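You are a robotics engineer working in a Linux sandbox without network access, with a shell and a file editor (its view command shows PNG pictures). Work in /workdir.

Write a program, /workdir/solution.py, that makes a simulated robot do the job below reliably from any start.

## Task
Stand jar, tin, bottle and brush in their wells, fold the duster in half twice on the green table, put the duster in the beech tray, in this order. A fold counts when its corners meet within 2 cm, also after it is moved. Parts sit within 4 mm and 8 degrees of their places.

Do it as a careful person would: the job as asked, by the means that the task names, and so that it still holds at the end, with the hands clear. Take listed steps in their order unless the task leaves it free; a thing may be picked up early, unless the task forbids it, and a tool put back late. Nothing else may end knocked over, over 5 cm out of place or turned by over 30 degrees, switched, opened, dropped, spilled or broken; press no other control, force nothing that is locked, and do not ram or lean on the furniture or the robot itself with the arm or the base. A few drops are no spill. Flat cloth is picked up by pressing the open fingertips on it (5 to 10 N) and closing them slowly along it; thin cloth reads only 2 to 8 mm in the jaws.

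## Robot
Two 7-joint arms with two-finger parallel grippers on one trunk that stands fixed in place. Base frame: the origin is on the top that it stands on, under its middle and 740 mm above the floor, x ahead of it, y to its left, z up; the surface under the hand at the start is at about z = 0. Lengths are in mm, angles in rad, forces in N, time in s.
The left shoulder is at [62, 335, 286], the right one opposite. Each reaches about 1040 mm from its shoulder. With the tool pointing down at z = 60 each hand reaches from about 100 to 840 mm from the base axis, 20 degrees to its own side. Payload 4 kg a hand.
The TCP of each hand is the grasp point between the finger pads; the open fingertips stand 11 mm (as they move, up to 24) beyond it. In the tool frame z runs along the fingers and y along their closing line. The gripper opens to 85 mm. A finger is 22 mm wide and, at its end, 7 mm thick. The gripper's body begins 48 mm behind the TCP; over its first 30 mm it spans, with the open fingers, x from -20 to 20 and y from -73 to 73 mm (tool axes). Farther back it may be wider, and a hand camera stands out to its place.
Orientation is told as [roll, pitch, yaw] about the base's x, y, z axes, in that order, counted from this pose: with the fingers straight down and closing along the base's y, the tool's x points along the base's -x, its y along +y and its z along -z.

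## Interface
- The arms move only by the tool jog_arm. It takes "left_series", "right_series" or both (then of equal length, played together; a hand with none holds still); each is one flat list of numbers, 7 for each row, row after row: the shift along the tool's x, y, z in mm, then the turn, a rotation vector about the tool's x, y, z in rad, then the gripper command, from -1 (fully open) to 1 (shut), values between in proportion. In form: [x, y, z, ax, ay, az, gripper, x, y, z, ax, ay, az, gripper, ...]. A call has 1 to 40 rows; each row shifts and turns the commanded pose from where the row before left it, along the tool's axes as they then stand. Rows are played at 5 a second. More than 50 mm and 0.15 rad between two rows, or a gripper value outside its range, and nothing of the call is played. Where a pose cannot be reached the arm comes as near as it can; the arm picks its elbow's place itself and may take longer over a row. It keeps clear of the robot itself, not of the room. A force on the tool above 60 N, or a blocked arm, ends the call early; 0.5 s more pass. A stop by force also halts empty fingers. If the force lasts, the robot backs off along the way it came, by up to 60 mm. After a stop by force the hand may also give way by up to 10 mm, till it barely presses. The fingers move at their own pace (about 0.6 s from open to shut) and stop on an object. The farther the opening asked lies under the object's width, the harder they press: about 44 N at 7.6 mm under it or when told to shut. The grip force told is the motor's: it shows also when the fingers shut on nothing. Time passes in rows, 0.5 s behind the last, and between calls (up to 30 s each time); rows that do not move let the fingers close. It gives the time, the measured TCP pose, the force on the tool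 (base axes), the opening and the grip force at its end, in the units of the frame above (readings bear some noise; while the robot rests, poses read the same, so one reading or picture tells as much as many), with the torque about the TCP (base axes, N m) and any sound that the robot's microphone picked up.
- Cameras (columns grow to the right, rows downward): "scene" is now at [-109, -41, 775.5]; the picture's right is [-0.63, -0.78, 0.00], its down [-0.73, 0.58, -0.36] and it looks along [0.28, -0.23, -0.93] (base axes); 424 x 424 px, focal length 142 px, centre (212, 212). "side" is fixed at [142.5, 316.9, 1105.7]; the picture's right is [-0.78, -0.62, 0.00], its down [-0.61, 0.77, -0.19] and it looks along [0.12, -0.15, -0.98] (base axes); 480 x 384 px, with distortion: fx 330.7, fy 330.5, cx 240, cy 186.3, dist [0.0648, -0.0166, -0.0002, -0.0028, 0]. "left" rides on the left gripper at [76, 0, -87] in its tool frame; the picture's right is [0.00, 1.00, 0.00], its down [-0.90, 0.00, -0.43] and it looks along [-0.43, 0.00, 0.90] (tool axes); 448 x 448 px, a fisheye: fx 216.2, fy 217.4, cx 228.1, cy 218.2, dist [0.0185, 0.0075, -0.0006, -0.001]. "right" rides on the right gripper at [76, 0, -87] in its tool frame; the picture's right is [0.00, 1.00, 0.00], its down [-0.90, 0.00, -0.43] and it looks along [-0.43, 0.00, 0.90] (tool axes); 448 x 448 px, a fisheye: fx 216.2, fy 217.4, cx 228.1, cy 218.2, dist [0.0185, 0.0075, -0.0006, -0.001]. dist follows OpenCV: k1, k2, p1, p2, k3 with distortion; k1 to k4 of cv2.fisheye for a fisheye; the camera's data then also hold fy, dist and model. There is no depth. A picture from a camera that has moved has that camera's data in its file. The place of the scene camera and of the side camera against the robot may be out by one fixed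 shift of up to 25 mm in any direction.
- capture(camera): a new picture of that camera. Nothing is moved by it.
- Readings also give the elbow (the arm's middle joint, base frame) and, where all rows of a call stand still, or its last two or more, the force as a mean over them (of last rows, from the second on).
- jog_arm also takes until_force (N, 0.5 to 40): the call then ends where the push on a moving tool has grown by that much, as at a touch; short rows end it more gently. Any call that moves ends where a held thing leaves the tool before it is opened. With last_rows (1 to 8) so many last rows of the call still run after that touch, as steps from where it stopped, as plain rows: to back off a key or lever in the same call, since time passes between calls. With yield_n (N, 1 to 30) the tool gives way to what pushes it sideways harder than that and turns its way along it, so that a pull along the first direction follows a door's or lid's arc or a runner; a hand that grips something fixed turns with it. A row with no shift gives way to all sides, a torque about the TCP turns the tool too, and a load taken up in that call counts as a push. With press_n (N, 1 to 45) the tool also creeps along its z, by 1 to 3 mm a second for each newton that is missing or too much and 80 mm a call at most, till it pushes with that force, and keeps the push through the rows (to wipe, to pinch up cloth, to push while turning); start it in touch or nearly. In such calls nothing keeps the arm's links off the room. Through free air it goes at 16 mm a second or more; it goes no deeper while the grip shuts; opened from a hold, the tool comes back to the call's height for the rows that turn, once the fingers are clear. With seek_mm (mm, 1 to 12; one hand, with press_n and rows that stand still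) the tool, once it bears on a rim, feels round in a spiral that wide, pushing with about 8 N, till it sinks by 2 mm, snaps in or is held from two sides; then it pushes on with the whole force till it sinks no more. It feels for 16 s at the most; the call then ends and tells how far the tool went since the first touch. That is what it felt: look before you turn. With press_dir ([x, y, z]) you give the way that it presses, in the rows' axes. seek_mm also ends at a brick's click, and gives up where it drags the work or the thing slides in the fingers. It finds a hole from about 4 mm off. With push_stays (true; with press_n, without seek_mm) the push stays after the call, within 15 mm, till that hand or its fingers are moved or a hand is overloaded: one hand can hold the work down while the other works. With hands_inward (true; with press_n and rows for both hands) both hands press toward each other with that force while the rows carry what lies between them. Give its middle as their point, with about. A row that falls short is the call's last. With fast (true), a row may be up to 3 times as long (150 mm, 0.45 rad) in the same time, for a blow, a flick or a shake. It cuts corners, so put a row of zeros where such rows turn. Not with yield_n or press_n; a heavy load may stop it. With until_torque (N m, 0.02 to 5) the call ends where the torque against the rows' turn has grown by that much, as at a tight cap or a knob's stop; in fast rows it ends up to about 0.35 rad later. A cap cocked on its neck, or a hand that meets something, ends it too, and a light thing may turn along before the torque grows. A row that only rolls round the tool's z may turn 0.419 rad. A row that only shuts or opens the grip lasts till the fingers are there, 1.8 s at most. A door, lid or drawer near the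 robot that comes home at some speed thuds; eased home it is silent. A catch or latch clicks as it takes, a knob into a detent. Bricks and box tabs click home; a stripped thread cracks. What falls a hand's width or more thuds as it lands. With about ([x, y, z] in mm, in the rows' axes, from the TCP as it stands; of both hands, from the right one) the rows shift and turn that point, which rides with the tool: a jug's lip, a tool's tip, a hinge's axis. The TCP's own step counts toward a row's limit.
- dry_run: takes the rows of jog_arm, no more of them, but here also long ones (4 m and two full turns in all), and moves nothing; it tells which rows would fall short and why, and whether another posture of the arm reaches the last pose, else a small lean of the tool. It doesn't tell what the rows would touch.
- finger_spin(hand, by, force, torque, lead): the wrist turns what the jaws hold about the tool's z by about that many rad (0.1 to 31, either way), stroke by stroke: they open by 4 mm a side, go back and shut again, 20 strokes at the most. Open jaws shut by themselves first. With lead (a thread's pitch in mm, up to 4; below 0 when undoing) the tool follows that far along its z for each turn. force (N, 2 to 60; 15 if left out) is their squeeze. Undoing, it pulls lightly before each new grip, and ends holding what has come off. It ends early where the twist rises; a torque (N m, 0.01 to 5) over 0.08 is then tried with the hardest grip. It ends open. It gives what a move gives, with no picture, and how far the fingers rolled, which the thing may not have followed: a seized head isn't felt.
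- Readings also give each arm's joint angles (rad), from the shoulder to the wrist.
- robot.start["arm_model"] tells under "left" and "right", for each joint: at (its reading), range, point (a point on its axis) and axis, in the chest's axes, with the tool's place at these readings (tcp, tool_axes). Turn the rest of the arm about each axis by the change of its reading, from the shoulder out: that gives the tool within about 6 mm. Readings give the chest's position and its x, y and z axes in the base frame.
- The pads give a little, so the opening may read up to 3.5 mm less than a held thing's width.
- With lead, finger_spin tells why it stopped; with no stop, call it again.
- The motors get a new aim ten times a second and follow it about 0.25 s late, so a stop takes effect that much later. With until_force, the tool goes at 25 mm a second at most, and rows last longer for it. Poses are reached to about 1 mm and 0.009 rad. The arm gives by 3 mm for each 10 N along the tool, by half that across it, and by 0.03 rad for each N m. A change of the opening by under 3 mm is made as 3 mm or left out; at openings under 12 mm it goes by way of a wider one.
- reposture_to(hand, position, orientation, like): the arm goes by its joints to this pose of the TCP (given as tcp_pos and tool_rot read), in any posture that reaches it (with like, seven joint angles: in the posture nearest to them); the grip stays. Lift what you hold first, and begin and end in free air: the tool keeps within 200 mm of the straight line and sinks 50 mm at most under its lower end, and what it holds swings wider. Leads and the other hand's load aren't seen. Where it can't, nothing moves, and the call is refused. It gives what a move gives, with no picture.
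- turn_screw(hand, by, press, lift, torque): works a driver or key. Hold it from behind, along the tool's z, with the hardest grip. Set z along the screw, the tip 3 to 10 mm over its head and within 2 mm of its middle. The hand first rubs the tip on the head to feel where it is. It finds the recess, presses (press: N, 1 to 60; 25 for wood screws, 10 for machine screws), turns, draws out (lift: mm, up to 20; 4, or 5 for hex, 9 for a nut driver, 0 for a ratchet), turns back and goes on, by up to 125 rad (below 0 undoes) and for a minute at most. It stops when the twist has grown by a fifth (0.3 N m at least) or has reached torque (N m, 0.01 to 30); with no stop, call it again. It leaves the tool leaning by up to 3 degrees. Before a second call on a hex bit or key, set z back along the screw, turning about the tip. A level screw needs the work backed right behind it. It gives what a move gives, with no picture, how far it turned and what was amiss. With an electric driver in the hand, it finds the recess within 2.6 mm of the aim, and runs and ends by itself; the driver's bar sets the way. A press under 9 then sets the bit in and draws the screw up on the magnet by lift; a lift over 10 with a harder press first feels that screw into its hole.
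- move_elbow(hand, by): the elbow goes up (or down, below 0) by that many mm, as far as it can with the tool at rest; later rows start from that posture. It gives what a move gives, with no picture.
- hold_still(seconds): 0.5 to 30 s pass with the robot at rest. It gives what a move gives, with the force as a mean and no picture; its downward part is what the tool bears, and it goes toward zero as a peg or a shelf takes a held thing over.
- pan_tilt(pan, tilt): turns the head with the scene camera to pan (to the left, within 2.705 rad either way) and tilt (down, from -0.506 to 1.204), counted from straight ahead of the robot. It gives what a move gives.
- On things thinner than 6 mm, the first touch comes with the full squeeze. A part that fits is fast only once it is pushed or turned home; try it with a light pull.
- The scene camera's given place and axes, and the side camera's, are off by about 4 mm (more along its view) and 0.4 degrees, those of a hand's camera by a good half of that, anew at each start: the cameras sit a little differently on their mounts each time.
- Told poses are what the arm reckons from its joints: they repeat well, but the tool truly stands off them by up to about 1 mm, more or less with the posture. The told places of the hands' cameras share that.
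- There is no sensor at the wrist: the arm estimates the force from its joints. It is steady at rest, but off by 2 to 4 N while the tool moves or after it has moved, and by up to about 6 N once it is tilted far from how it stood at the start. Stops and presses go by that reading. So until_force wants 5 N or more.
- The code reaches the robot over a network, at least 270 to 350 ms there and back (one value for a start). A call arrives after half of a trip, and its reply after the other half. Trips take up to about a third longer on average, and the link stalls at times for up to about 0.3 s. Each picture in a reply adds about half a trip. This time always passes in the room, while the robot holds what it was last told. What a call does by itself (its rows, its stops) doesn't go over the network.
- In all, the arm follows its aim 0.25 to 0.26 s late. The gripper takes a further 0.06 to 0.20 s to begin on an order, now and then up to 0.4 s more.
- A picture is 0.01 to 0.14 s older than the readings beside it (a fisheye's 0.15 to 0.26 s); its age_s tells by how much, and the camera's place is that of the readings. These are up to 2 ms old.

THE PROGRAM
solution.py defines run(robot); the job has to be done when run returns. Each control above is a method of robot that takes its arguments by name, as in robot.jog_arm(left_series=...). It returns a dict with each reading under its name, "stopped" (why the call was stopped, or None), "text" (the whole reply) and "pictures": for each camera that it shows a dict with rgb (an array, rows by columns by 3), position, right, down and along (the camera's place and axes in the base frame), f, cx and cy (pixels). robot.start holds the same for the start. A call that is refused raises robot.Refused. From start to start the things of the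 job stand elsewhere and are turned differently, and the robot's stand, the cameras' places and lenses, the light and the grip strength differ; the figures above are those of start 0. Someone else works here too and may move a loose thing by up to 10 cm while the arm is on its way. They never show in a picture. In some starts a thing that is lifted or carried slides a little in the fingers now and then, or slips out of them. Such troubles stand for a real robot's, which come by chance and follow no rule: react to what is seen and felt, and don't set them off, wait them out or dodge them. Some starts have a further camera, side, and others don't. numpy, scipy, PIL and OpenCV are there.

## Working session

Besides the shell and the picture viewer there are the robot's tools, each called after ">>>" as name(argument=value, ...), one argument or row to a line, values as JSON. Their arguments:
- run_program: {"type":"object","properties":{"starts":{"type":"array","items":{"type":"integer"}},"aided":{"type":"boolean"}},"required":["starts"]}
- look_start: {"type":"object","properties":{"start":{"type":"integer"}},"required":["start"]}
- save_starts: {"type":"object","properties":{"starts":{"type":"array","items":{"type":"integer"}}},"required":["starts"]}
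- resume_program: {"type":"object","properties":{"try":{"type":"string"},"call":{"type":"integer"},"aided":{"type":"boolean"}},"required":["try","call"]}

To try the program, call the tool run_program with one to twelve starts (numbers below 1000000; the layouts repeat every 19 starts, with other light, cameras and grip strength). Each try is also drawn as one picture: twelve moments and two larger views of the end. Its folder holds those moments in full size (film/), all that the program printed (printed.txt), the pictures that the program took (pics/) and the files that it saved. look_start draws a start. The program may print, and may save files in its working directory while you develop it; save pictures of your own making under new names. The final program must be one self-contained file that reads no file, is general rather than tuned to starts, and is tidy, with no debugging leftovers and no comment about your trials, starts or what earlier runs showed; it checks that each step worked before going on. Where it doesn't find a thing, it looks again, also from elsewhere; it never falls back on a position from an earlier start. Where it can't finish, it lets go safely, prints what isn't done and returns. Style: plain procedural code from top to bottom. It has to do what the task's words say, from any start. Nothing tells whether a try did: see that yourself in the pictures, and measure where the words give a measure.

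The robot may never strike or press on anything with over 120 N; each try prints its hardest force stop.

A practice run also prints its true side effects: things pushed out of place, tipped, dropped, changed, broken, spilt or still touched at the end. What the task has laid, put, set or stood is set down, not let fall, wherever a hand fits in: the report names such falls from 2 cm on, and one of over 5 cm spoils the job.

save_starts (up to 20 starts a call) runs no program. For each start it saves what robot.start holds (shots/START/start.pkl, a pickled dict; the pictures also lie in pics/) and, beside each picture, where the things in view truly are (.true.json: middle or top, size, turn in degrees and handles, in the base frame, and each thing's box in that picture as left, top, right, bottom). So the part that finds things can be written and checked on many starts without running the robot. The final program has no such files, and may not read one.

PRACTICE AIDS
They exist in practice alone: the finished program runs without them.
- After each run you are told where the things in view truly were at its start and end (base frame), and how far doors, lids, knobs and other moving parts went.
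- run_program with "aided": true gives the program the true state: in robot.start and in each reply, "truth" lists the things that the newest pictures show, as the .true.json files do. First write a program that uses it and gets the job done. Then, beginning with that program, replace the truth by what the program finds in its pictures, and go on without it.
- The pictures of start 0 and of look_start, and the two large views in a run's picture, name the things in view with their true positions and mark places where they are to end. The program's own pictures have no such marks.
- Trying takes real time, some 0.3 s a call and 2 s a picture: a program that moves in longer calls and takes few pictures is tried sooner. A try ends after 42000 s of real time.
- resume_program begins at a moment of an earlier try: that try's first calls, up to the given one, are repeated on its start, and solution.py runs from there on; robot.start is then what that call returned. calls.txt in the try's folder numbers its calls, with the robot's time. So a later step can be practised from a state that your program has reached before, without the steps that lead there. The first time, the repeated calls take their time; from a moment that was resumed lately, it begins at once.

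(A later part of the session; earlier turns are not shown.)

```bash
cd /workdir; cat src/h_duster_moves.py
```

```text
# ---------------------------------------------------------------- handling the duster

PINCH_OPENING = 38.0
DICE = np.random.default_rng(0)
LEANS = np.arange(-1.2, 1.21, 0.1)
# The stations of the fingertips when hanging cloth is laid down. Its hem is dragged a little as soon as it touches, which
# draws its corners out. Each is: how far from the end, in hanging lengths and in drags, and the height in hanging lengths.
LAY_CURVE = np.array([(1.03, 1.15, 1.15), (1.0, 1.0, 1.01), (0.9, 0.78, 0.9), (0.79, 0.3, 0.79), (0.5, 0.07, 0.5), (0.2, 0, 0.21), (0, 0, 0)])


def reaching(hand, tips, facing, lean, way):
    """The poses with shut fingertips at `tips` that lean by `lean`, and along `way` as far as reach demands."""
    leans = lean[..., None, :] + way[..., None, :] * LEANS[:, None]
    costs = (strain(hand, tip_pose(tips[..., None, :], tool_axes(facing[..., None], leans))) + 0.4 * LEANS ** 2
             + 9 * (norm(leans) > 0.72 + tips[..., 2:] / 600))
    return tip_pose(tips, tool_axes(facing, lean + way * LEANS[np.argmin(costs, -1)][..., None]))


def holding(hand, tips, facing, lean=np.zeros(3)):
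    """The poses that hold cloth at `tips`."""
    return reaching(hand, tips, facing + 0 * tips[..., 0], lean, unit(at_height(tips - SHOULDER[hand])))


def pinching(hand, tips, facing, lean=np.zeros(3)):
    """The poses that pinch cloth under `tips`: they lean only so that both fingertips stay level."""
    return reaching(hand, at_height(tips, ground(tips)), facing, lean, heading(facing))


def tips_of(pose):
    return pose[0] + pose[1][..., 2] * tip_length(0.0)


def over(pose, height, opening):
    """A pinching pose with the fingers this far open and their lowest edges this much higher."""
    return tip_pose(tips_of(pose) + UP * (height + 11 * abs(pose[1][2, 0])), pose[1], opening)


def hand_cost(hand, poses):
    """How hard these poses are for one arm near the cloth; from 1 on they should not be tried."""
    points = in_base(poses, hand_hull(PINCH_OPENING)[::3])
    return (strain(hand, poses) + tight(room_gap(hand, poses), 10, 50) + 0.3 * norm(lean_of(poses[1])) ** 2
            + 0.02 * wrap(facing_of(poses[1]) - angle_of(poses[0] - SHOULDER[hand])) ** 2 + missed_cost(hand, poses)
            + tight(things_gap(points, ("duster", "board")), 8, 30)
            + tight(things_gap(points, set(scene["solids"]) - {"board"}), -1, 2))


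def solo_cost(hand, poses):
    """The same while the other arm is parked."""
    return hand_cost(hand, poses) + tight(arm_gap(hand, poses, scene["park"][OTHER[hand]]), 25, 80)


def pair_cost(poses):
    """The same for both arms together. The hands may come closer to each other than the links, whose places are less sure."""
    gaps = ball_gaps("left", poses["left"], poses["right"])
    links = np.minimum(gaps[..., :11, :].min((-1, -2)), gaps[..., :11].min((-1, -2)))
    return np.maximum(*(hand_cost(hand, poses[hand]) for hand in HANDS)) + tight(gaps.min((-1, -2)), -2, 25) + tight(links, 20, 90)


def footing_cost(poses, opening=PINCH_OPENING):
    """How badly the open fingertips stand at these poses: both should be on the table, and at one height."""
    tips = tips_of(poses)[..., None, :] + poses[1][..., None, :, 1] * np.linspace(-1, 1, 5)[:, None] * (opening / 2 + 7)
    heights = np.array([ground(tips, margin) for margin in (-10, 10)])
    return np.ptp(heights, axis=(0, -1)) / 6 + tight(-box_distance(tips, scene["table"]).max(-1), 0, 10)


def reach_cost(hand, points):
    """A rough and quick measure of how hard it is for a hand to work at these points."""
    offset = at_height(points - SHOULDER[hand])
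    return tight(norm(offset), 170, 330) + tight(-norm(offset), -860, -620) + tight(SIDE[hand] * angle_of(offset), -1.55, -1.2)


def lying_cost(points, stays=True):
    """How bad it is for cloth to lie at these points or, where it does not stay, to be dragged over them."""
    tall = np.min([box_distance(points, scene["solids"][name][0]) for name in ("holder", "tray")], 0)
    uneven = (0.5 * tight(-box_distance(points, scene["table"]), -15, 35)
              + 0.6 * np.minimum(tight(box_distance(points, scene["solids"]["board"][0]), -10, 20), 1.5))
    costs = tight(tall, 0, 35) + tight(feet_gap(points), -5, 30) + np.where(stays, uneven, np.minimum(uneven / 3, 0.4))
    return costs.max(-1) + costs.mean(-1)


def lanes(hang, drag, width, hands):
    """Free lanes in reach of the hands: the middles of their front ends, their directions and their costs."""
    ends = grid(scene["table"][0], 750, 20).reshape(-1, 3)
    ends = ends[(ends[:, 0] > 0) & (lying_cost(ends[:, None]) < 2.5) & (np.max([reach_cost(hand, ends) for hand in hands], 0) < 1.5)]
    backs = np.r_[np.linspace(-HEM, hang + 10, 7), hang + drag * np.array([0.4, 0.7, 1.0])]
    back, aside = (a.ravel()[:, None] for a in np.meshgrid(backs, np.linspace(-width / 2, width / 2, 7)))
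    ways = heading(scene["table"][1] + np.arange(36) * np.pi / 18)
    costs = np.array([lying_cost(ends[:, None] - way * back + across(way) * aside, back[:, 0] < hang + 11) for way in ways])
    return np.broadcast_to(ends, costs.shape + (3,)), np.broadcast_to(ways[:, None], costs.shape + (3,)), costs


def best_lanes(ends, ways, costs, each=5):
    """Keep a few cheap lanes of each direction that lie apart from each other."""
    rows, costs, kept = np.arange(len(costs)), costs.copy(), []
    for _ in range(each):
        columns = np.argmin(costs, 1)
        kept.append((ends[rows, columns], ways[rows, columns], costs[rows, columns]))
        costs[norm(ends - ends[rows, columns, None]) < 35] = np.inf
    ends, ways, costs = (np.concatenate(part) for part in zip(*kept))
    good = costs < costs.min() + 3
    return ends[good], ways[good], costs[good]


def laying_tips(ends, ways, hang, drag):
    """The stations of the fingertips on the lanes."""
    back = hang * LAY_CURVE[:, :1] + drag * LAY_CURVE[:, 1:2]
    return at_height(ends[..., None, :] - ways[..., None, :] * back, np.maximum(hang * LAY_CURVE[:, 2], 11.0))


def holds(hand):
    return arm[hand, "opening"] < 1 and opening_of(hand) > 0.5


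def step_aside(poses):
    """One hand is to wait aside while the other swings between its pose and its park. Gives that hand and where it waits."""
    ring = heading(np.arange(12) * np.pi / 6)
    shifts = np.concatenate([np.zeros((1, 3))] + [ring * far + UP * rise for far in (50, 100, 160) for rise in (0, 120)])
    options = []
    for hand in HANDS:
        other = OTHER[hand]
        sweep = from_polar(other, np.linspace(to_polar(other, poses[other]), to_polar(other, scene["park"][other]), 12))
        steps = shifted(poses[hand], shifts[:, None] * np.array([0.25, 0.6, 1.0])[:, None])
        steps = steps[0], np.broadcast_to(steps[1], steps[0].shape + (3,))
        costs = (pair_cost({hand: steps, other: poses[other]}).max(-1) + norm(shifts) / 400
                 + tight(arm_gap(hand, (steps[0][:, -1:], steps[1][:, -1:]), sweep).min(-1), 20, 110))
        options.append((costs.min(), hand, shifted(poses[hand], shifts[np.argmin(costs)])))
    return min(options, key=lambda option: option[0])[1:]


def approach(poses, opening):
    """Bring one hand, or both, to these poses over the cloth."""
    if len(poses) == 1:
        (hand, pose), = poses.items()
        go(hand, pose, opening=opening)
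        return
    hand, wait = step_aside(poses)
    for each, pose in ((hand, wait), (OTHER[hand], poses[OTHER[hand]])):
        (go if each == hand else travel)(each, pose, opening=opening)
        raise_elbow(each, 40)
    if not move(hand, poses[hand]):
        arm[hand, "missed"] += [poses[hand], shifted(poses[hand], -UP * 90)]
        raise Trouble("the hands cannot come so close to each other")


def part_hands():
    """Take two hands that have worked together out of each other's way."""
    hand, wait = step_aside({hand: pose_of(hand) for hand in HANDS})
    move(hand, wait)
    park(OTHER[hand])


def gather(poses, width, depth):
    """Press the open fingertips on the cloth at these poses, shut them slowly and lift a little."""
    jog({hand: [over(pose, 30, width)] for hand, pose in poses.items()})
    levels = dict.fromkeys(poses, -depth)
    if not jog({hand: [over(pose, -depth, width)] for hand, pose in poses.items()}, pressing=True, until_force=14 + 2 * depth):
        for hand, pose in poses.items():
            if not move(hand, over(pose, -depth, width), until_force=6) and not arm["readings"]["stopped"]:
                arm[hand, "missed"].append(pose)
                raise Trouble(f"the {hand} hand cannot reach the duster there")
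            levels[hand] = max(pose_of(hand)[0][2] - over(pose, 0, width)[0][2] - 2, -depth)
    print("pressed", levels, [arm["readings"][hand + "_contact_force"][2] for hand in poses])  # DEBUG
    openings = [*np.arange(width, 0, -7.5), 0.0, 0.0, 0.0]
    jog({hand: [over(pose, levels[hand] + 0.6 * (1 - opening / width), opening) for opening in openings] for hand, pose in poses.items()},
        dict.fromkeys(poses, openings), pressing=True)
    arm["shut"] = [opening_of(hand) for hand in poses]  # DEBUG
    jog({hand: [over(pose, levels[hand] + height, 0.0) for height in (4, 8, 25)] for hand, pose in poses.items()})
    print("lifted", [opening_of(hand) for hand in poses])  # DEBUG
    arm["lifted"] = [opening_of(hand) for hand in poses]  # DEBUG


def pinch(poses, width=PINCH_OPENING, depth=1.0, tries=3):
    """Bring one hand or both to the cloth and pick it up at these poses. A hand that misses it tries again, farther in."""
    approach({hand: over(pose, 90, width) for hand, pose in poses.items()}, width)
    gather(poses, width, depth)
    for hand, pose in poses.items():
        inward = unit(at_height(scene["solids"]["duster"][0][0] - pose[0]))
        for more in range(1, tries):
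            if not holds(hand):
                print("again", hand, more)  # DEBUG
                arm[hand, "opening"] = width + 12
                gather({hand: shifted(pose, inward * 7 * more)}, width + 12, depth + more)
        if not holds(hand):
            raise Trouble(f"the {hand} hand has not caught the duster")


def check_layers(hand, least, most):
    """The hand's opening tells whether it holds the layers that it should."""
    if not least < opening_of(hand) < most:
        raise Trouble("the layers of the duster do not come up alike")


def carry(paths, step):
    """Take the cloth through the hands' poses. If one of two hands loses it, the other goes on."""
    for _ in range(3):
        jog({hand: list(zip(*path)) for hand, path in paths.items()}, step=step)
        if not any(holds(hand) for hand in paths):
            raise Trouble("the duster has slipped out of the fingers")
        misses = np.max([norm(path[0] - pose_of(hand)[0]) for hand, path in paths.items()], 0)
        if misses[-1] < 12:
            return
        print("carry", arm["readings"]["stopped"], misses.round())  # DEBUG
        ahead = min(np.argmin(misses) + 1, len(misses) - 1)
        if not arm["readings"]["stopped"]:
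            for hand, path in paths.items():
                arm[hand, "missed"] += [(path[0][ahead], path[1][ahead])] * (f"{hand} hand out of reach" in arm["readings"]["text"])
        paths = {hand: (path[0][ahead:], path[1][ahead:]) for hand, path in paths.items()}


def let_go(hands, opening=30.0, ahead=np.zeros(3)):
    """Set the cloth down, open the fingers and draw them out of it, upward and a little ahead."""
    for _ in hands:
        heights = {hand: tips_of(pose_of(hand))[2] - ground(tips_of(pose_of(hand))) for hand in hands}
        if max(heights.values()) > 20:
            jog({hand: [shifted(pose_of(hand), UP * min(14 - heights[hand], 0))] for hand in hands}, until_force=8)
    for hand in hands:
        arm[hand, "opening"] = opening
    jog({hand: [shifted(pose_of(hand), UP * rise + ahead * min(rise, 40)) for rise in (0, 0, 0, 8, 28, 60, 110)] for hand in hands})
    if len(hands) == 2:
        part_hands()


def expect_duster(middle):
    scene["solids"]["duster"] = (at_height(middle), 0.0, 250.0, 250.0), 60.0


def carry_alone(hand, body, path, height, step):
    """Peel the pinched cloth off the table toward its body, swing it over to a lane and lay it along the path."""
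    shares = np.array([0.0, 0.2, 0.5, 0.8, 1.0])
    start = tips_of(pose_of(hand))
    carry({hand: holding(hand, at_height(start + (body - start) * shares[:, None], np.linspace(start[2], height, 5)),
                         facing_of(pose_of(hand)[1]))}, step)
    above_lane = holding(hand, at_height(tips_of(path)[0], height), facing_of(path[1][0]))
    travel(hand, above_lane, lowest=min(above_lane[0][2], pose_of(hand)[0][2]), step=step + 10)
    carry({hand: path}, step)


def pair_takes(points, inwards, style):
    """The ways to pinch at two points, from which the directions `inwards` lead toward each other.

    Each is: its cost, the index of the left hand's point, the hands' spins against those directions,
    how far the wrists lean apart, and the poses.
    """
    takes = []
    close = norm(points[0] - points[1]).min() < 230
    for first, apart in itertools.product((0, 1), (0.0, 0.2) if close else (0.0,)):
        leans = -max(apart, style["tilt"]) * inwards[0], -apart * inwards[1]
        choices = [[(spin, pinching(hand, points[index], angle_of(inwards[index]) + spin, leans[index])) for spin in (0, np.pi)]
                   for hand, index in zip(HANDS, (first, 1 - first))]
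        for left, right in itertools.product(*choices):
            poses = {"left": left[1], "right": right[1]}
            tilt = -np.sum(lean_of(poses[HANDS[first]][1]) * inwards[0], -1)
            cost = (pair_cost(poses) + sum(footing_cost(pose, style["opening"]) for pose in poses.values()) + apart
                    + 50 * style["tilt"] * np.maximum(style["tilt"] - 0.1 - tilt, 0) ** 2)
            takes.append((cost, first, (left[0], right[0]), max(apart, 0.4 * style["tilt"]), poses))
    return takes


def line_cost(middles, ways, style):
    """How hard it is to pinch in this style at both ends of these lines."""
    points = middles - ways * style["span"] / 2, middles + ways * style["span"] / 2
    return np.min([take[0] for take in pair_takes(points, (ways, -ways), style)], 0)


def pair_lanes(style):
    """Good lanes for both hands to lay the cloth on in this style."""
    ends, ways, costs = lanes(style["hang"], style["drag"], style["width"], HANDS)
    for back in (0, style["hang"] + style["drag"]):
        sides = [ends - ways * back + across(ways) * sign * style["span"] / 2 for sign in (1, -1)]
        costs = costs + np.minimum(*(reach_cost("left", a) + reach_cost("right", b) for a, b in (sides, sides[::-1]))) / 2
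    return best_lanes(ends, ways, costs + norm(ends - scene["solids"]["duster"][0][0]) / 3000)


def plan_pair(points, inwards, body, style, ends, ways, costs):
    """Plan to lift the cloth at two points, stretch it and lay it on one of the lanes.

    The cloth on the side `body` of the points is to trail behind them.
    """
    span, hang = style["span"], style["hang"]
    best = {"cost": np.inf}
    lay = laying_tips(ends, ways, hang, style["drag"])
    shares = np.linspace(0, 1, 6)[:-1, None]
    lead = ways[:, None] * np.r_[style["leads"][0] * shares, np.linspace(*style["leads"], len(LAY_CURVE))[:, None]]
    top = at_height(np.mean(points, 0) + unit(body) * style["draw"], lay[0, 0, 2])
    arch = UP * 90 * (norm(lay[:, :1] - top) > 200)[..., None] * (shares > 0)
    middles = np.concatenate([top + (lay[:, :1] - top) * shares + arch, lay], 1)
    for take_cost, first, spins, apart, poses in sorted(pair_takes(points, inwards, style), key=lambda take: take[0])[:4]:
        if take_cost > 4 or take_cost + costs.min() > best["cost"]:
            break
        line = unit(points[first] - points[1 - first])
        swings = wrap(angle_of(across(ways) * np.sign(across(line) @ body)) - angle_of(line))
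        lines = heading(angle_of(line) + swings[:, None] * np.r_[shares[:, 0], np.ones(len(LAY_CURVE))])
        paths = {hand: holding(hand, middles + lines * SIDE[hand] * span / 2, angle_of(-lines * SIDE[hand]) + spin,
                               lines * SIDE[hand] * (apart + 0.1 * (span < 170)) + lead) for hand, spin in zip(HANDS, spins)}
        hem = (middles - UP * hang)[:, :5, None] + lines[:, :5, None] * np.linspace(-0.5, 0.5, 7)[:, None] * style["width"]
        total = (take_cost + costs + 1.5 * pair_cost(paths).max(-1) + 0.1 * np.abs(swings)
                 + sum(np.sum((lean_of(path[1][:, -1]) - lead[:, -1]) * ways, -1) ** 2 for path in paths.values())
                 + np.max(tight(things_gap(hem, ("duster", "board", "tray")), 0, 25) + tight(feet_gap(hem).min(-1), -10, 30), -1))
        index = np.argmin(total)
        if total[index] < best["cost"]:
            best = dict(style, cost=total[index], take=poses, first=HANDS[first], middle=ends[index] - ways[index] * hang / 2, way=ways[index],
                        lines=lines[index], paths={hand: (path[0][index], path[1][index]) for hand, path in paths.items()})
    return best


def span_of(poses):
    return norm(tips_of(poses["left"]) - tips_of(poses["right"]))


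def lift_and_lay(plan):
    """Pinch with both hands, lift the cloth until it hangs, stretch it until it is taut, and lay it on its lane."""
    def stations(first, last, span):
        slack = plan["lines"][first:last] * (plan["span"] - span) / 2
        return {hand: (path[0][first:last] - SIDE[hand] * slack, path[1][first:last]) for hand, path in plan["paths"].items()}

    print("pair", round(plan["cost"], 2), round(plan["span"]), [tips_of(plan["take"][hand]).round().tolist() for hand in HANDS], "->",  # DEBUG
          [tips_of(plan["paths"][hand])[-1].round().tolist() for hand in HANDS], plan["way"].round(2))  # DEBUG
    arm["plan"] = plan  # DEBUG
    pinch(plan["take"], plan["opening"], plan["depth"], plan["tries"])
    check_layers(plan["first"], *plan["thickness"])
    span = min(span_of(plan["take"]), plan["span"])
    carry(stations(0, 1, span), plan["step"])
    if span < plan["span"] - 5:
        jog({hand: list(zip(*path)) for hand, path in stations(0, 1, plan["span"]).items()}, until_force=5)
        span = span_of({hand: pose_of(hand) for hand in HANDS}) - 6 * bool(arm["readings"]["stopped"])
        print("taut", round(span), arm["readings"]["stopped"], [(arm["readings"][hand + "_contact_force"], opening_of(hand)) for hand in HANDS])  # DEBUG
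    carry(stations(1, 6, span), plan["step"])
    carry(stations(6, None, span), 22)
    expect_duster(plan["middle"])
    let_go(HANDS, plan["release"], plan["way"] * max(plan["leads"][1], 0))
```

```bash
cd /workdir; cat src/i_stow.py
```

```text
# ---------------------------------------------------------------- carrying the folded duster

# The folded duster is carried by the middle of its last fold, from which its layers hang as they did in the folding.
# One fingertip stands this far inside the fold. The other starts this far outside it, and scoops the fold up.
SCOOP_INSET, SCOOP_OUTSET = 30.0, 10.0
# How deep the outer one presses, and how much higher the inner one stands. In the tray a firm press would drag the tray along.
SCOOP_PRESS = {"table": (3.0, 6.0), "tray": (0.0, 3.0)}
CARRYING_HEIGHT = 265.0
# The way of the fingertips up from the scoop, as distances along the duster and heights.
PEELING = np.array([(-8.0, 60), (-35, 105), (-80, 140), (-110, 165), (-110, CARRYING_HEIGHT)])
# Their way into the tray: distances from its middle, heights, and how far the wrist leans ahead.
STOWING = np.array([(-190.0, CARRYING_HEIGHT, 0.0), (-190, 152, 0.2), (-100, 135, 0.4), (-50, 110, 0.4),
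                    (0, 75, 0.4), (33, 45, 0.4), (56, 14, 0.4)])
# How far it leans ahead when the duster is laid on the table.
TABLE_LEAD = 0.65
# Laying it with its other face up (-1) and with the same face up (1), each with its price.
FACES = (-1, 0.0), (1, 2.5)


def over_tray(sight):
    return box_distance(sight["box"][0], scene["solids"]["tray"][0]) < 0


def inside_tray(sight):
    """Whether all of the duster lies within the tray's rim, as the same view shows it."""
    return over_tray(sight) and fit_tray(sight["view"]) and box_distance(sight["outline"], scene["solids"]["tray"][0]).max() < 0


def fit_tray(view):
    """Fit the tray's rim to a view. Tells whether it is about where it was thought to be."""
    middle, angle = scene["solids"]["tray"][0][:2]
    edges = np.concatenate([box_edges((middle, angle, *np.subtract(TRAY_SIZE, walls)), TRAY_TOP) for walls in (0, 10)])
    contrast, shift, swing = snap(view, edges, middle, 14.0, 0.06)
    print("tray", round(contrast, 2), (middle + shift).round(), round(math.degrees(angle + swing), 1))  # DEBUG
    if contrast > 1.15:
        scene["solids"]["tray"] = (middle + shift, angle + swing, *TRAY_SIZE), TRAY_TOP
    return contrast > 1.15


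def look_at_tray():
    """Look straight down on the tray and note exactly where it is."""
    for distance in (320, 380, 270):
        middle = scene["solids"]["tray"][0][0]
        view = look_at(middle + UP * TRAY_TOP, distance)
        if fit_tray(view):
            return
        find_tray([view], middle, 300)
        if fit_tray(view):
            return
    raise Trouble("the tray cannot be made out")


def scoops(hand, folds, outwards, outset=SCOOP_OUTSET):
    """The two ways for a hand to scoop up folds that face `outwards`: (costs, the hand's spin, its poses)."""
    options = []
    for spin in (-np.pi / 2, np.pi / 2):
        poses = pinching(hand, folds + outwards * (outset - SCOOP_INSET) / 2, angle_of(outwards) + spin)
        options.append((solo_cost(hand, poses) + footing_cost(poses) + 2 * norm(lean_of(poses[1])) ** 2, spin, poses))
    return options


def tray_lanes():
    """The four ways to draw the duster over the tray's rim and lay it down: stations, leads, directions and costs."""
    tray, angle = scene["solids"]["tray"][0][:2]
    ways = heading(angle + np.arange(4) * np.pi / 2)[:, None]
    outside = tray - ways * np.repeat([145, 190, 235], 3)[:, None] + across(ways) * np.tile([-80, 0, 80], 3)[:, None]
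    return at_height(tray + ways * STOWING[:, :1], STOWING[:, 1]), STOWING[:, 2], ways[:, 0], lying_cost(outside, False)


def table_lanes(hand):
    """The same for laying it on the table again."""
    ends, ways, costs = lanes(140.0, 110.0, DUSTER / 2 + 30, [hand])
    costs = costs + reach_cost(hand, ends) + reach_cost(hand, ends - ways * 250) + norm(ends - scene["solids"]["duster"][0][0]) / 3000
    ends, ways, costs = best_lanes(ends, ways, costs)
    tips = laying_tips(ends - ways * 15, ways, 128.0, 110.0)
    tips = np.concatenate([at_height(tips[:, :1], CARRYING_HEIGHT), tips + UP * 4], 1)
    return tips, np.full(tips.shape[1], TABLE_LEAD), ways, costs + stowing_costs(ends, ways) / 2


def plan_laying(hand, spin, sway, tips, leads, ways, costs):
    """The best of these lanes for a hand that holds the duster with this spin, leaning by `sway` along the fold."""
    leans = ways[:, None] * leads[:, None] + across(ways)[:, None] * sway
    paths = holding(hand, tips, angle_of(ways)[:, None] + spin, leans)
    costs = (costs + 2 * norm(lean_of(paths[1][:, -1]) - leans[:, -1]) ** 2
             + np.max(pose_cost(hand, paths) + 0.03 * wrap(facing_of(paths[1]) - angle_of(tips - SHOULDER[hand])) ** 2
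                      + tight(things_gap(in_base(paths, hand_hull(30)), ("duster", "board", "tray")), 8, 30), -1))
    best = np.argmin(costs)
    return dict(cost=costs[best], way=ways[best], lead=leads[-1], path=(paths[0][best], paths[1][best]))


def stowing_costs(folds, outwards):
    """How hard it is to take the folded duster to the tray, if its last fold lies like this."""
    return np.min([costs + plan_laying(hand, -spin, 0.0, *tray_lanes())["cost"]
                   for hand in HANDS for costs, spin, _ in scoops(hand, folds, outwards)], 0)


def plan_carry(fold, outward, place):
    """Plan to scoop up the fold and lay the duster in the tray or on the table.

    It is best laid with its other face up: that evens the layers out, and shows the one that was hidden.
    """
    outset, best = SCOOP_OUTSET, {"cost": np.inf}
    if ground(fold - outward * DUSTER / 4) == TRAY_FLOOR:
        outset = np.clip(-box_distance(fold, scene["solids"]["tray"][0]) - 18, 0, SCOOP_OUTSET)
    for hand in HANDS:
        options = [option for option in scoops(hand, fold, outward, outset) if option[0] < min(best["cost"], 12)]
        free = options and (tray_lanes() if place == "tray" else table_lanes(hand))
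        for (cost, spin, take), (sign, price) in itertools.product(options, FACES):
            plan = plan_laying(hand, sign * spin, sign * lean_of(take[1]) @ across(outward), *free)
            plan.update(cost=plan["cost"] + cost + price, hand=hand, take=take, outward=outward, opening=SCOOP_INSET + outset)
            plan.update(sign=sign)  # DEBUG
            best = min(best, plan, key=lambda option: option["cost"])
    return best


def scoop(plan):
    """Pick up the fold. The wrist leans outward, so that the inner fingertip stands on the layers and the outer one beside them."""
    hand, take, outward, width = plan["hand"], plan["take"], plan["outward"], plan["opening"]
    depth, step = SCOOP_PRESS["tray" if ground(tips_of(take)) == TRAY_FLOOR else "table"]

    def pose(opening, height):
        tilt = min(math.asin(step / (opening + 7)), 0.2)
        axes = tool_axes(facing_of(take[1]), lean_of(take[1]) + outward * tilt)
        rise = height + (opening / 2 + 7) * math.sin(tilt) + 11 * abs(axes[2, 0])
        return tip_pose(tips_of(take) + outward * (opening - width) / 2 + UP * rise, axes, opening)

    go(hand, pose(width, 90), opening=width)
    if not (move(hand, pose(width, 35)) and move(hand, pose(width, 10), until_force=10)
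            and jog({hand: [pose(width, -depth)] * 3}, pressing=True)):
        arm[hand, "missed"].append(take)
        raise Trouble(f"the {hand} hand cannot reach the duster there")
    print("pressed", arm["readings"][hand + "_contact_force"], (pose_of(hand)[0] - pose(width, 0)[0]).round(1))  # DEBUG
    openings = [*np.arange(width, 0, -5), 0.0, 0.0, 0.0]
    jog({hand: [pose(opening, -depth) for opening in openings]}, {hand: openings}, pressing=True)
    jog({hand: [pose(0.0, height) for height in (3, 8, 25)]})
    arm["lifted"] = [opening_of(hand)]  # DEBUG
    print("scooped", opening_of(hand))  # DEBUG
    check_layers(hand, 2.6, 15.0)


def carry_folded(sight, place):
    """Take the folded duster by its last fold, and lay it in the tray or anew on the table."""
    middle, angle = sight["box"][:2]
    outward = max(heading(angle + np.arange(4) * np.pi / 2), key=lambda way: way @ scene["last fold"])
    plan = plan_carry(middle + outward * extent(sight, middle, outward), outward, place)
    if plan["cost"] > 12:
        raise Trouble("the folded duster cannot be carried from where it lies")
    hand, take, path = plan["hand"], plan["take"], plan["path"]
    print("stow", round(plan["cost"], 2), hand, lean_of(take[1]).round(2), plan["way"].round(2), plan["opening"])  # DEBUG
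    arm["plan"] = plan  # DEBUG
    scoop(plan)
    tips = at_height(tips_of(pose_of(hand)) + outward * PEELING[:, :1], PEELING[:, 1])
    carry({hand: holding(hand, tips, facing_of(take[1]), lean_of(take[1]))}, 20.0)
    travel(hand, (path[0][0], path[1][0]), lowest=min(path[0][0, 2], pose_of(hand)[0][2]), step=30.0)
    carry({hand: path}, 20.0)
    scene["last fold"] = plan["way"]
    expect_duster(tips_of(pose_of(hand)) - plan["way"] * STOWING[-1, 0])
    let_go([hand], 30.0, plan["way"] * plan["lead"])
```

```bash
cd /workdir; cat src/c_motion.py; cat dev/harness.py; cat dev/x59.py; cat dev/build.sh
```

```text
# ---------------------------------------------------------------- motion

def note(reply):
    """Keep the readings of a reply."""
    arm["readings"] = reply
    for hand in HANDS:
        axes = Rotation.from_euler("xyz", reply[hand + "_tool_rot"]).as_matrix() @ TOOL_DOWN
        arm[hand, "pose"] = np.array(reply[hand + "_tcp_pos"], float), axes
    return reply


def command(name, **arguments):
    """Use one of the robot's controls."""
    try:
        return note(getattr(arm["robot"], name)(**arguments))
    except arm["robot"].Refused as refusal:
        raise Trouble(f"{name} was refused ({refusal})") from refusal


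def pose_of(hand):
    return arm[hand, "pose"]


def aim_of(hand):
    """The pose from which the next row counts: it differs from the true one while the hand presses."""
    return arm.get((hand, "aim"), pose_of(hand))


def opening_of(hand):
    return arm["readings"][hand + "_opening"]


def shifted(pose, shift):
    return pose[0] + shift, pose[1]


def rows_along(paths, openings, step):
    """Cut the hands' paths into rows of equal number."""
    rows = {hand: [] for hand in paths}
    now = {hand: aim_of(hand) + (arm[hand, "opening"],) for hand in paths}
    for index in range(len(next(iter(paths.values())))):
        goal = {hand: tuple(paths[hand][index]) + (openings[hand][index],) for hand in paths}
        turns = {hand: turn_between(now[hand][1], goal[hand][1]) for hand in paths}
        count = max(max(1, math.ceil(norm(goal[hand][0] - now[hand][0]) / step), math.ceil(norm(turns[hand]) / 0.14))
                    for hand in paths)
        for hand in paths:
            for part in range(count):
                axes = now[hand][1] @ turn(turns[hand] * part / count)
                opening = now[hand][2] + (goal[hand][2] - now[hand][2]) * (part + 1) / count
                rows[hand].append([*((goal[hand][0] - now[hand][0]) / count @ axes), *(turns[hand] / count),
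                                   np.clip(1 - opening / 42.5, -1, 1)])
        now = goal
    return rows


def jog(paths, openings=None, step=45.0, pressing=False, **options):
    """Take the hands through their lists of poses together. Tells whether they got to the end."""
    if openings is None:
        openings = {hand: [arm[hand, "opening"]] * len(paths[hand]) for hand in paths}
    rows = rows_along(paths, openings, step)
    arrived = True
    for first in range(0, len(next(iter(rows.values()))), 40):
        series = {hand + "_series": [float(v) for row in rows[hand][first:first + 40] for v in row] for hand in rows}
        reply = command("jog_arm", **series, **options)
        for hand in rows:
            arm[hand, "opening"] = 42.5 * (1 - series[hand + "_series"][-1])
            arm.pop((hand, "aim"), None)
        if reply["stopped"] or "out of reach" in reply["text"]:
            arrived = False
            break
    if arrived and pressing:
        for hand in paths:
            arm[hand, "aim"] = tuple(paths[hand][-1])
    return arrived


def move(hand, *poses, opening=None, **options):
    """Take one hand through these poses in straight lines."""
    opening = arm[hand, "opening"] if opening is None else opening
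    arm[hand, "opening"] = opening
    return jog({hand: poses}, **options)


def set_opening(hand, opening, rows=1):
    """Open or shut a hand where it stands."""
    return move(hand, *[aim_of(hand)] * rows, opening=opening)


def to_polar(hand, pose):
    """A pose as seen from the arm's foot: bearing, radius, height, lean outward and sideways, spin."""
    offset = at_height(pose[0] - SHOULDER[hand])
    bearing, lean = angle_of(offset), lean_of(pose[1])
    return np.array([bearing, norm(offset), pose[0][2], lean @ heading(bearing), lean @ across(heading(bearing)),
                     wrap(facing_of(pose[1]) - bearing)])


def from_polar(hand, polar):
    bearing, radius, height, outward, sideways, spin = np.moveaxis(np.asarray(polar, float), -1, 0)
    way = heading(bearing)
    lean = way * outward[..., None] + across(way) * sideways[..., None]
    return at_height(SHOULDER[hand] + way * radius[..., None], height), tool_axes(bearing + spin, lean)


def polar_ends(hand, goal):
    """The present pose and the goal in polar terms, with the spins counted as the wrist joint counts them."""
    start, end = to_polar(hand, aim_of(hand)), to_polar(hand, goal)
    present = -SIDE[hand] * arm["readings"][hand + "_joint angles"][6]
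    start[5] = present + wrap(start[5] - present)
    wrist_bearing = angle_of(elbow_and_wrist(hand, goal)[1] - SHOULDER[hand])
    wanted = wrap(facing_of(goal[1]) - wrist_bearing)
    end[5] = wanted + wrap(end[5] - wanted)
    return start, end


def polar_path(hand, stations):
    """Poses along curves round the arm's foot through these polar stations."""
    polars = []
    for a, b in zip(stations, stations[1:]):
        positions, axes = from_polar(hand, np.linspace(a, b, 11))
        length = max(norm(np.diff(positions, axis=0)).max() / 44,
                     max(norm(turn_between(p, q)) for p, q in zip(axes, axes[1:])) / 0.135)
        polars += list(np.linspace(a, b, 1 + max(1, math.ceil(10 * length)))[1:])
    return from_polar(hand, np.array(polars))


def way_to(hand, goal, opening, lowest):
    """Poses along a low way to the goal that keeps the hand clear of everything, and what it holds over the table."""
    start, end = polar_ends(hand, goal)
    hull = np.concatenate([hand_hull(arm[hand, "opening"] if opening is None else opening), arm[hand, "load"]])
    holding_something = len(arm[hand, "load"]) > 0 or arm[hand, "opening"] < 1
    ways = []
    for floor in (lowest, lowest + 25, lowest + 50, lowest + 80, lowest + 120):
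        first, last = (np.r_[s[:2], max(s[2], floor), s[3:]] for s in (start, end))
        for radius, rise in ((None, 0), (300, 0), (400, 0), (520, 0), (300, 120), (400, 120), (520, 120)):
            between = [first + (last - first) * s for s in (0.2, 0.8) if radius]
            stations = [first, *(np.r_[s[0], radius, s[2] + rise, s[3:]] for s in between), last]
            path = polar_path(hand, [first] + stations)
            points = in_base(path, hull)
            cost = np.max(strain(hand, path) + tight(room_gap(hand, path), 15, 60)
                          + tight(arm_gap(hand, path, pose_of(OTHER[hand])), 25, 80)
                          + 3 * tight(np.minimum(things_gap(points), points[..., 2].min(-1)), 5, 16)
                          + holding_something * np.minimum(tight(-box_distance(path[0], scene["table"]), 0, 60), 1))
            ways.append((max(cost, 0.4) + 0.2 * bool(radius) + floor / 1000, stations))
            if cost < 0.4:
                break
    stations = min(ways, key=lambda way: way[0])[1]
    return zip(*polar_path(hand, [start] + [s for s in stations if norm(s - start) > 0 and norm(s - end) > 0] + [end]))


def travel(hand, goal, opening=None, lowest=150.0, step=45.0):
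    """Swing a hand to a pose. If a joint is at its end, sort the joints out and go on."""
    for attempt in range(3):
        if attempt or wrist_is_flipped(hand):
            sort_joints(hand)
        if move(hand, *way_to(hand, goal, opening, lowest), opening=opening, step=step):
            raise_elbow(hand, 130)
            return
        if arm["readings"]["stopped"]:
            break
    arm[hand, "missed"].append(goal)
    raise Trouble(f"the {hand} hand did not get there: {arm['readings']['stopped'] or 'out of reach'}")


def wrist_is_flipped(hand):
    twist, bend = arm["readings"][hand + "_joint angles"][4:6]
    return abs(twist) > 2.1 and bend < -0.3


def sort_joints(hand):
    """Bring the arm back to its usual posture, at a high pose with the wrist nearly straight, where that takes little room."""
    present = to_polar(hand, pose_of(hand))
    polars = np.array([[present[0] + swing, radius, 300, -lean, 0, np.clip(present[5], -1, 1)]
                       for swing in (0, -0.4, 0.4, -0.8, 0.8) for radius in range(380, 601, 20) for lean in np.arange(0.3, 1.2, 0.05)])
    poses = from_polar(hand, polars)
    costs = (strain(hand, poses) + tight(room_gap(hand, poses), 60, 150) + 4 * np.abs(joint_angles(hand, poses)[:, 5] - 0.25)
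             + tight(arm_gap(hand, poses, pose_of(OTHER[hand])), 60, 150) + 0.2 * np.abs(polars[:, 0] - present[0]))
    pose = from_polar(hand, polars[np.argmin(costs)])
    move(hand, *way_to(hand, pose, None, 250.0))
    print("sort", hand, arm["readings"][hand + "_joint angles"])  # DEBUG
    reposture(hand, pose)
    print("sorted", hand, arm["readings"][hand + "_joint angles"])  # DEBUG


def raise_elbow(hand, slack):
    """Bring the elbow back up if it has swung aside by more than `slack`."""
    stray = elbow_and_wrist(hand, pose_of(hand))[0] - arm["readings"][hand + "_elbow"]
    if norm(stray) > slack and stray[2] > 6:
        command("move_elbow", hand=hand, by=float(stray[2]))


def reposture(hand, goal):
    """Go to a pose in free air by the joints, ending with the elbow up."""
    angles = Rotation.from_matrix(goal[1] @ TOOL_DOWN).as_euler("xyz")
    command("reposture_to", hand=hand, position=goal[0].tolist(), orientation=angles.tolist(), like=joint_angles(hand, goal).tolist())
    arm.pop((hand, "aim"), None)


def choose_parks():
    """Give each arm a high pose on its own side that is out of the other's way."""
    scene["park"] = {}
    for hand in HANDS:
        bearings = SIDE[hand] * np.arange(1.6, -0.1, -0.1)
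        poses = from_polar(hand, [[bearing, 300, 330, 0, 0, 0] for bearing in bearings])
        gaps = room_gap(hand, poses)
        best = int(np.argmax(gaps >= min(100, gaps.max())))
        scene["park"][hand] = poses[0][best], poses[1][best]


def park(hand):
    if norm(pose_of(hand)[0] - scene["park"][hand][0]) > 20:
        travel(hand, scene["park"][hand])
        raise_elbow(hand, 70)


def go(hand, goal, **options):
    """Travel to a pose with the other arm parked."""
    park(OTHER[hand])
    travel(hand, goal, **options)


# ================= development harness
import time, pickle, traceback
class Spy:
    def __init__(s,robot):
        s.r=robot; s.start=robot.start; s.Refused=robot.Refused; s.n=0; s.truth=robot.start.get('truth'); s.k=0; s.quiet=False; s.t0=time.time()
    def __getattr__(s,name):
        f=getattr(s.r,name)
        def g(**k):
            r=f(**k); s.n+=1
            if r.get('truth'): s.truth=r['truth']
            odd=[l for l in r['text'].split('\n') if not l.startswith(('left_','right_','chest','head','time','left joints','right joints','truth'))and l.strip() and 'as much as was asked' not in l and 'sank and bears' not in l]
            if name=='capture':
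                s.k+=1
                if not s.quiet: print(f'   [{s.n}] picture v{s.k:03d} {k["camera"]}')
                pickle.dump(dict(picture=r['pictures'][k['camera']],camera=k['camera'],truth=r.get('truth'),readings={a:b for a,b in arm['readings'].items() if a not in('pictures','truth')},
                                 scene={a:b for a,b in scene.items() if 'views' not in a}),open(f'v{s.k:03d}.pkl','wb'))
            elif odd and name!='dry_run': print(f'   [{s.n}] {name} t={r.get("time_s")}',[o[:200] for o in odd])
            return r
        return g
def truth(name):
    T=arm['robot'].truth; T=T['things'] if isinstance(T,dict) else T
    for t in T:
        if name in t['name'] and 'centre' in t: return t
def show(h):
    r=arm['readings']; print('   ',h,r[h+'_tcp_pos'],r[h+'_tool_rot'],'F',r[h+'_contact_force'],'open',r[h+'_opening'],'ff',r[h+'_finger_force'],r[h+'_joint angles'],'elbow off',round(float(norm(elbow_and_wrist(h,pose_of(h))[0]-r[h+'_elbow']))))
def clock(tag=''): print(f'   == {tag} call {arm["robot"].n} sim {arm["readings"]["time_s"]} wall {time.time()-arm["robot"].t0:.0f}')

import builtins
_log=open('log.txt','w')
def print(*a,**k):
    """everything goes to log.txt; only marked lines to the console"""
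    builtins.print(*a,file=_log,flush=True)
    if a and isinstance(a[0],str) and a[0].startswith(('TROUBLE','Not ','!')): builtins.print(*a)
def resume(robot,run,k):
    """take up the scene of an earlier run's k-th picture"""
    spy=Spy(robot); arm['robot']=spy; note(robot.start)
    scene.update(pickle.load(open(f'/workdir/runs/{run}/v{k:03d}.pkl','rb'))['scene'])
    for h in HANDS: arm[h,'opening'],arm[h,'load'],arm[h,'missed']=opening_of(h),NO_LOAD,[]
    return spy
def true_corners():
    t=truth('duster') if arm['robot'].truth else None
    return None if t is None else np.array(t['own_corners'])
def report(sight):
    C=true_corners(); k=arm['robot'].k
    print(f'sight v{k:03d} t={arm["readings"]["time_s"]:.0f} area {sight["area"]:.2f} whole {sight["whole"]}',[(round(c[0],2),c[1][:2].round().tolist()) for c in sight['crosses']])
    if C is not None: print('   true',C.round().tolist(),truth('duster')['lies_open'],'gaps',[round(float(norm(C[i]-C[j]))) for i in range(4) for j in range(i)])
    cv2.imwrite(f's{k:03d}.png',draw_sight(sight,C))
def draw_sight(sight,C=None):
    P=sight['points']; im=sample(sight['view']['rgb'],project(sight['view'],P)).clip(0,255).astype(np.uint8)[::-1,::-1,::-1].copy()
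    px=lambda p:tuple(int(round(v)) for v in ((P[-1,-1]-p)[1::-1]/2))
    for p in sight['outline'][::3]: im[px(p)[::-1]]=(0,255,255)
    for k,t in enumerate(sight['traces'][:3]):
        if len(t)>20: cv2.polylines(im,[np.array([px(p) for p in t])],False,((0,160,0),(0,140,255),(0,0,0))[k],1); cv2.putText(im,str(4*len(t)-4),px(t[len(t)//2]),0,.35,(0,255,255))
    for s,p,arms in sight['crosses']:
        for a in arms: cv2.line(im,px(p),px(p+a*16),(0,0,255),1)
        cv2.putText(im,f'{s:.1f}',px(p-arms.sum(0)*25),0,.35,(255,255,255))
    for q in (C if C is not None else []): cv2.circle(im,px(q),2,(255,0,255),-1)
    return im
# end of shared
def closeup(point,name,hands=HANDS,slant=0.0,side=None,dist=140,half=45):
    v=look_at(point,dist,list(hands),slant=slant,side=side); c=project(v,point); r=half*v['f']/norm(point-v['position'])
    g=np.stack(np.meshgrid(np.linspace(-r,r,300),np.linspace(-r,r,300)),-1)+c
    im=bgr8(sample(v['rgb'],g))
    C=true_corners()
    for q in (C if C is not None else []): cv2.circle(im,tuple(int(x) for x in (project(v,q)-c+r)/r*150),2,(255,0,255),-1)
    cv2.putText(im,name,(2,12),0,.45,(255,255,255)); arm.setdefault('crops',[]).append(im); save_crops(); return v
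def bgr8(im): return np.clip(im,0,255).astype(np.uint8)[...,::-1].copy()
def save_crops(n=5):
    ims=list(arm['crops'])
    while len(ims)%n: ims.append(ims[0]*0)
    cv2.imwrite('/workdir/out/crops.png' if False else 'crops.png',np.vstack([np.hstack(ims[k:k+n]) for k in range(0,len(ims),n)]))

import json
def gaps():
    C=true_corners(); return [] if C is None else [round(float(norm(C[i]-C[j]))) for i in range(4) for j in range(i)]
def shot(tag,cam,point,half=170,n=5):
    v=capture(cam); c=project(v,point); r=half*v['f']/norm(point-v['position'])
    g=np.stack(np.meshgrid(np.linspace(-r,r,300),np.linspace(-r,r,300)),-1)
    flip=-1 if v['axes'][2,1]>0 else 1
    im=bgr8(sample(v['rgb'],flip*g+c))
    cv2.putText(im,tag,(2,12),0,.45,(0,255,255)); arm.setdefault('crops',[]).append(im); save_crops(n)
def rel(tag,way,look=True):
    if look: capture('scene')
    C=true_corners(); m=C.mean(0); a=across(way)
    print('!',tag,' '.join(f'({(c-m)@way:.0f},{(c-m)@a:.0f},z{c[2]:.0f})' for c in C),[opening_of(h) for h in HANDS])
def plain(x):
    if isinstance(x,dict): return {k:plain(v) for k,v in x.items() if k not in('paths','take','path','lines')}
    return np.round(x,3).tolist() if isinstance(x,(np.ndarray,np.floating)) else x
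OUT=[]; CAP=1300
class Enough(BaseException): pass
def record(stage,sight,m,smoothed=False):
    if stage==0 and arm['readings']['time_s']>CAP: raise Enough
    C=true_corners(); p=arm.get('plan') or {}
    d=dict(stage=stage,v=arm['robot'].k,call=arm['robot'].n,t=arm['readings']['time_s'],area=sight['area'],smoothed=smoothed,C=None if C is None else C.tolist(),m=plain(m),plan=plain(p),lifted=arm.get('lifted'),shut=arm.get('shut'),tray=bool(ground(sight['box'][0])==TRAY_FLOOR))
    if stage==2:
        d.update(judge=plain(arm.pop('judge',None)),last=scene['last fold'].tolist(),box=plain(np.r_[sight['box'][0][:2],sight['box'][1:]]),traybox=plain(np.r_[scene['solids']['tray'][0][0][:2],scene['solids']['tray'][0][1]]),var=arm.get('var'))
        if 'path' in p: d.update(endlean=plain(lean_of(p['path'][1][-1])),takelean=plain(lean_of(p['take'][1])))
    if 'paths' in p: d['leans']=[lean_of(p['paths'][h][1][-1]).round(2).tolist() for h in HANDS]; d['swing']=float(wrap(angle_of(p['lines'][-1])-angle_of(p['lines'][0]))); d['takeleans']=[lean_of(p['take'][h][1]).round(2).tolist() for h in HANDS]
    open('rec.jsonl','a').write(json.dumps(d,default=float)+'\n')
    g=gaps()
    if stage==2: OUT.append(('t' if d['tray'] else 'q')+(str(max(g)) if g else '')+f'/{min(m["gap"],99):.0f}')
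    elif g and stage!=0: OUT.append(f'F{d["t"]:.0f}' if stage=='flat' else ('x' if m is None else 'h')+str(sorted(g)[1]))
def held(tag,hand,way):
    if arm['robot'].truth:
        capture('scene'); C=true_corners()
        if C is not None:
            C=C-tips_of(pose_of(hand)); a=across(way)
            print(tag,' '.join(f'({c@way:.0f},{c@a:.0f},{c[2]:.0f})' for c in C),opening_of(hand))
import random
RNG=random.Random()
final_run=run
PEELS=dict(back=PEELING.copy(),up=np.array([(-3.,60),(-8,105),(-15,140),(-20,165),(-20,CARRYING_HEIGHT)]))
def snapshot(tag,hand,way):
    if not arm['robot'].truth: return
    capture(hand); C=true_corners()
    if C is not None:
        C=C-tips_of(pose_of(hand)); arm['var'][tag]=np.c_[C@way,C@across(way),C[:,2]].round().tolist()
def carry_folded(sight, place):
    global FACES,TABLE_LEAD
    V=arm['var']=dict(place=place,src='tray' if over_tray(sight) else 'table',peel='back'); FACES=(-1,0.),(1,2.5)
    if V['src']=='tray':
        V['press']=SCOOP_PRESS['tray']=RNG.choice([(0.,3.),(-.7,5.5)]); V['peel']=RNG.choice(['back','up']); FACES=RNG.choice([((-1,0.),(1,6.)),((-1,6.),(1,0.))])
    TABLE_LEAD=RNG.choice([.4,.65]); P=PEELS[V['peel']]
    middle, angle = sight["box"][:2]
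    outward = max(heading(angle + np.arange(4) * np.pi / 2), key=lambda way: way @ scene["last fold"])
    plan = plan_carry(middle + outward * extent(sight, middle, outward), outward, place)
    if plan["cost"] > 12:
        raise Trouble("the folded duster cannot be carried from where it lies")
    hand, take, path = plan["hand"], plan["take"], plan["path"]; arm["plan"] = plan
    print("stow", round(plan["cost"], 2), hand, lean_of(take[1]).round(2), plan["way"].round(2), plan["opening"],V)
    C=true_corners()
    if C is not None:
        C=C-(tips_of(take)-outward*plan['opening']/2); V['before']=np.c_[C@outward,C@across(outward),C[:,2]].round().tolist()
    scoop(plan); snapshot('scooped',hand,outward)
    tips = at_height(tips_of(pose_of(hand)) + outward * P[:, :1], P[:, 1])
    carry({hand: holding(hand, tips, facing_of(take[1]), lean_of(take[1]))}, 20.0); snapshot('peeled',hand,outward)
    travel(hand, (path[0][0], path[1][0]), lowest=min(path[0][0, 2], pose_of(hand)[0][2]), step=30.0)
    carry({hand: path}, 20.0)
    scene["last fold"] = plan["way"]
    expect_duster(tips_of(pose_of(hand)) - plan["way"] * STOWING[-1, 0])
    let_go([hand], 30.0, plan["way"] * plan["lead"]); V['laid']=True
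_release=release_duster
def release_duster(): OUT.append('!'); _release()
CAP=2900
def run(robot):
    global CAP
    spy=Spy(robot); spy.quiet=True
    if not spy.truth:
        CAP=1e9; return final_run(spy)
    try:
        begin(spy); stand_in_wells(); OUT.append(f'I{arm["readings"]["time_s"]:.0f}')
        get_ready()
        while True:
            fold_and_stow(); OUT.append(f'DONE{arm["readings"]["time_s"]:.0f}')
            try:
                for n in range(2):
                    sight=look_at_duster(*LOOKS[2]); carry_folded(sight,'tray')
                    sight=look_at_duster(*LOOKS[2]); gap=corner_gap(sight) if is_quarter(sight) else np.inf
                    record(2,sight,dict(gap=gap,extra=True)); fit_tray(sight['view'])
                    if max(gaps() or [99])>30: break
            except Trouble as t: print(f'Looking again: {t}.'); release_duster()
    except Trouble as t: print('TROUBLE',t)
    except Enough: OUT.append('cap')
    except Exception: print('TROUBLE',traceback.format_exc()[-600:])
    try:
        check_wells(); _release()
        for h in HANDS: park(h)
    except Exception: print('TROUBLE',traceback.format_exc()[-400:])
    print('!',' '.join(OUT))
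cd /workdir; cat src/[a-y]_*.py $1 > solution.py
```

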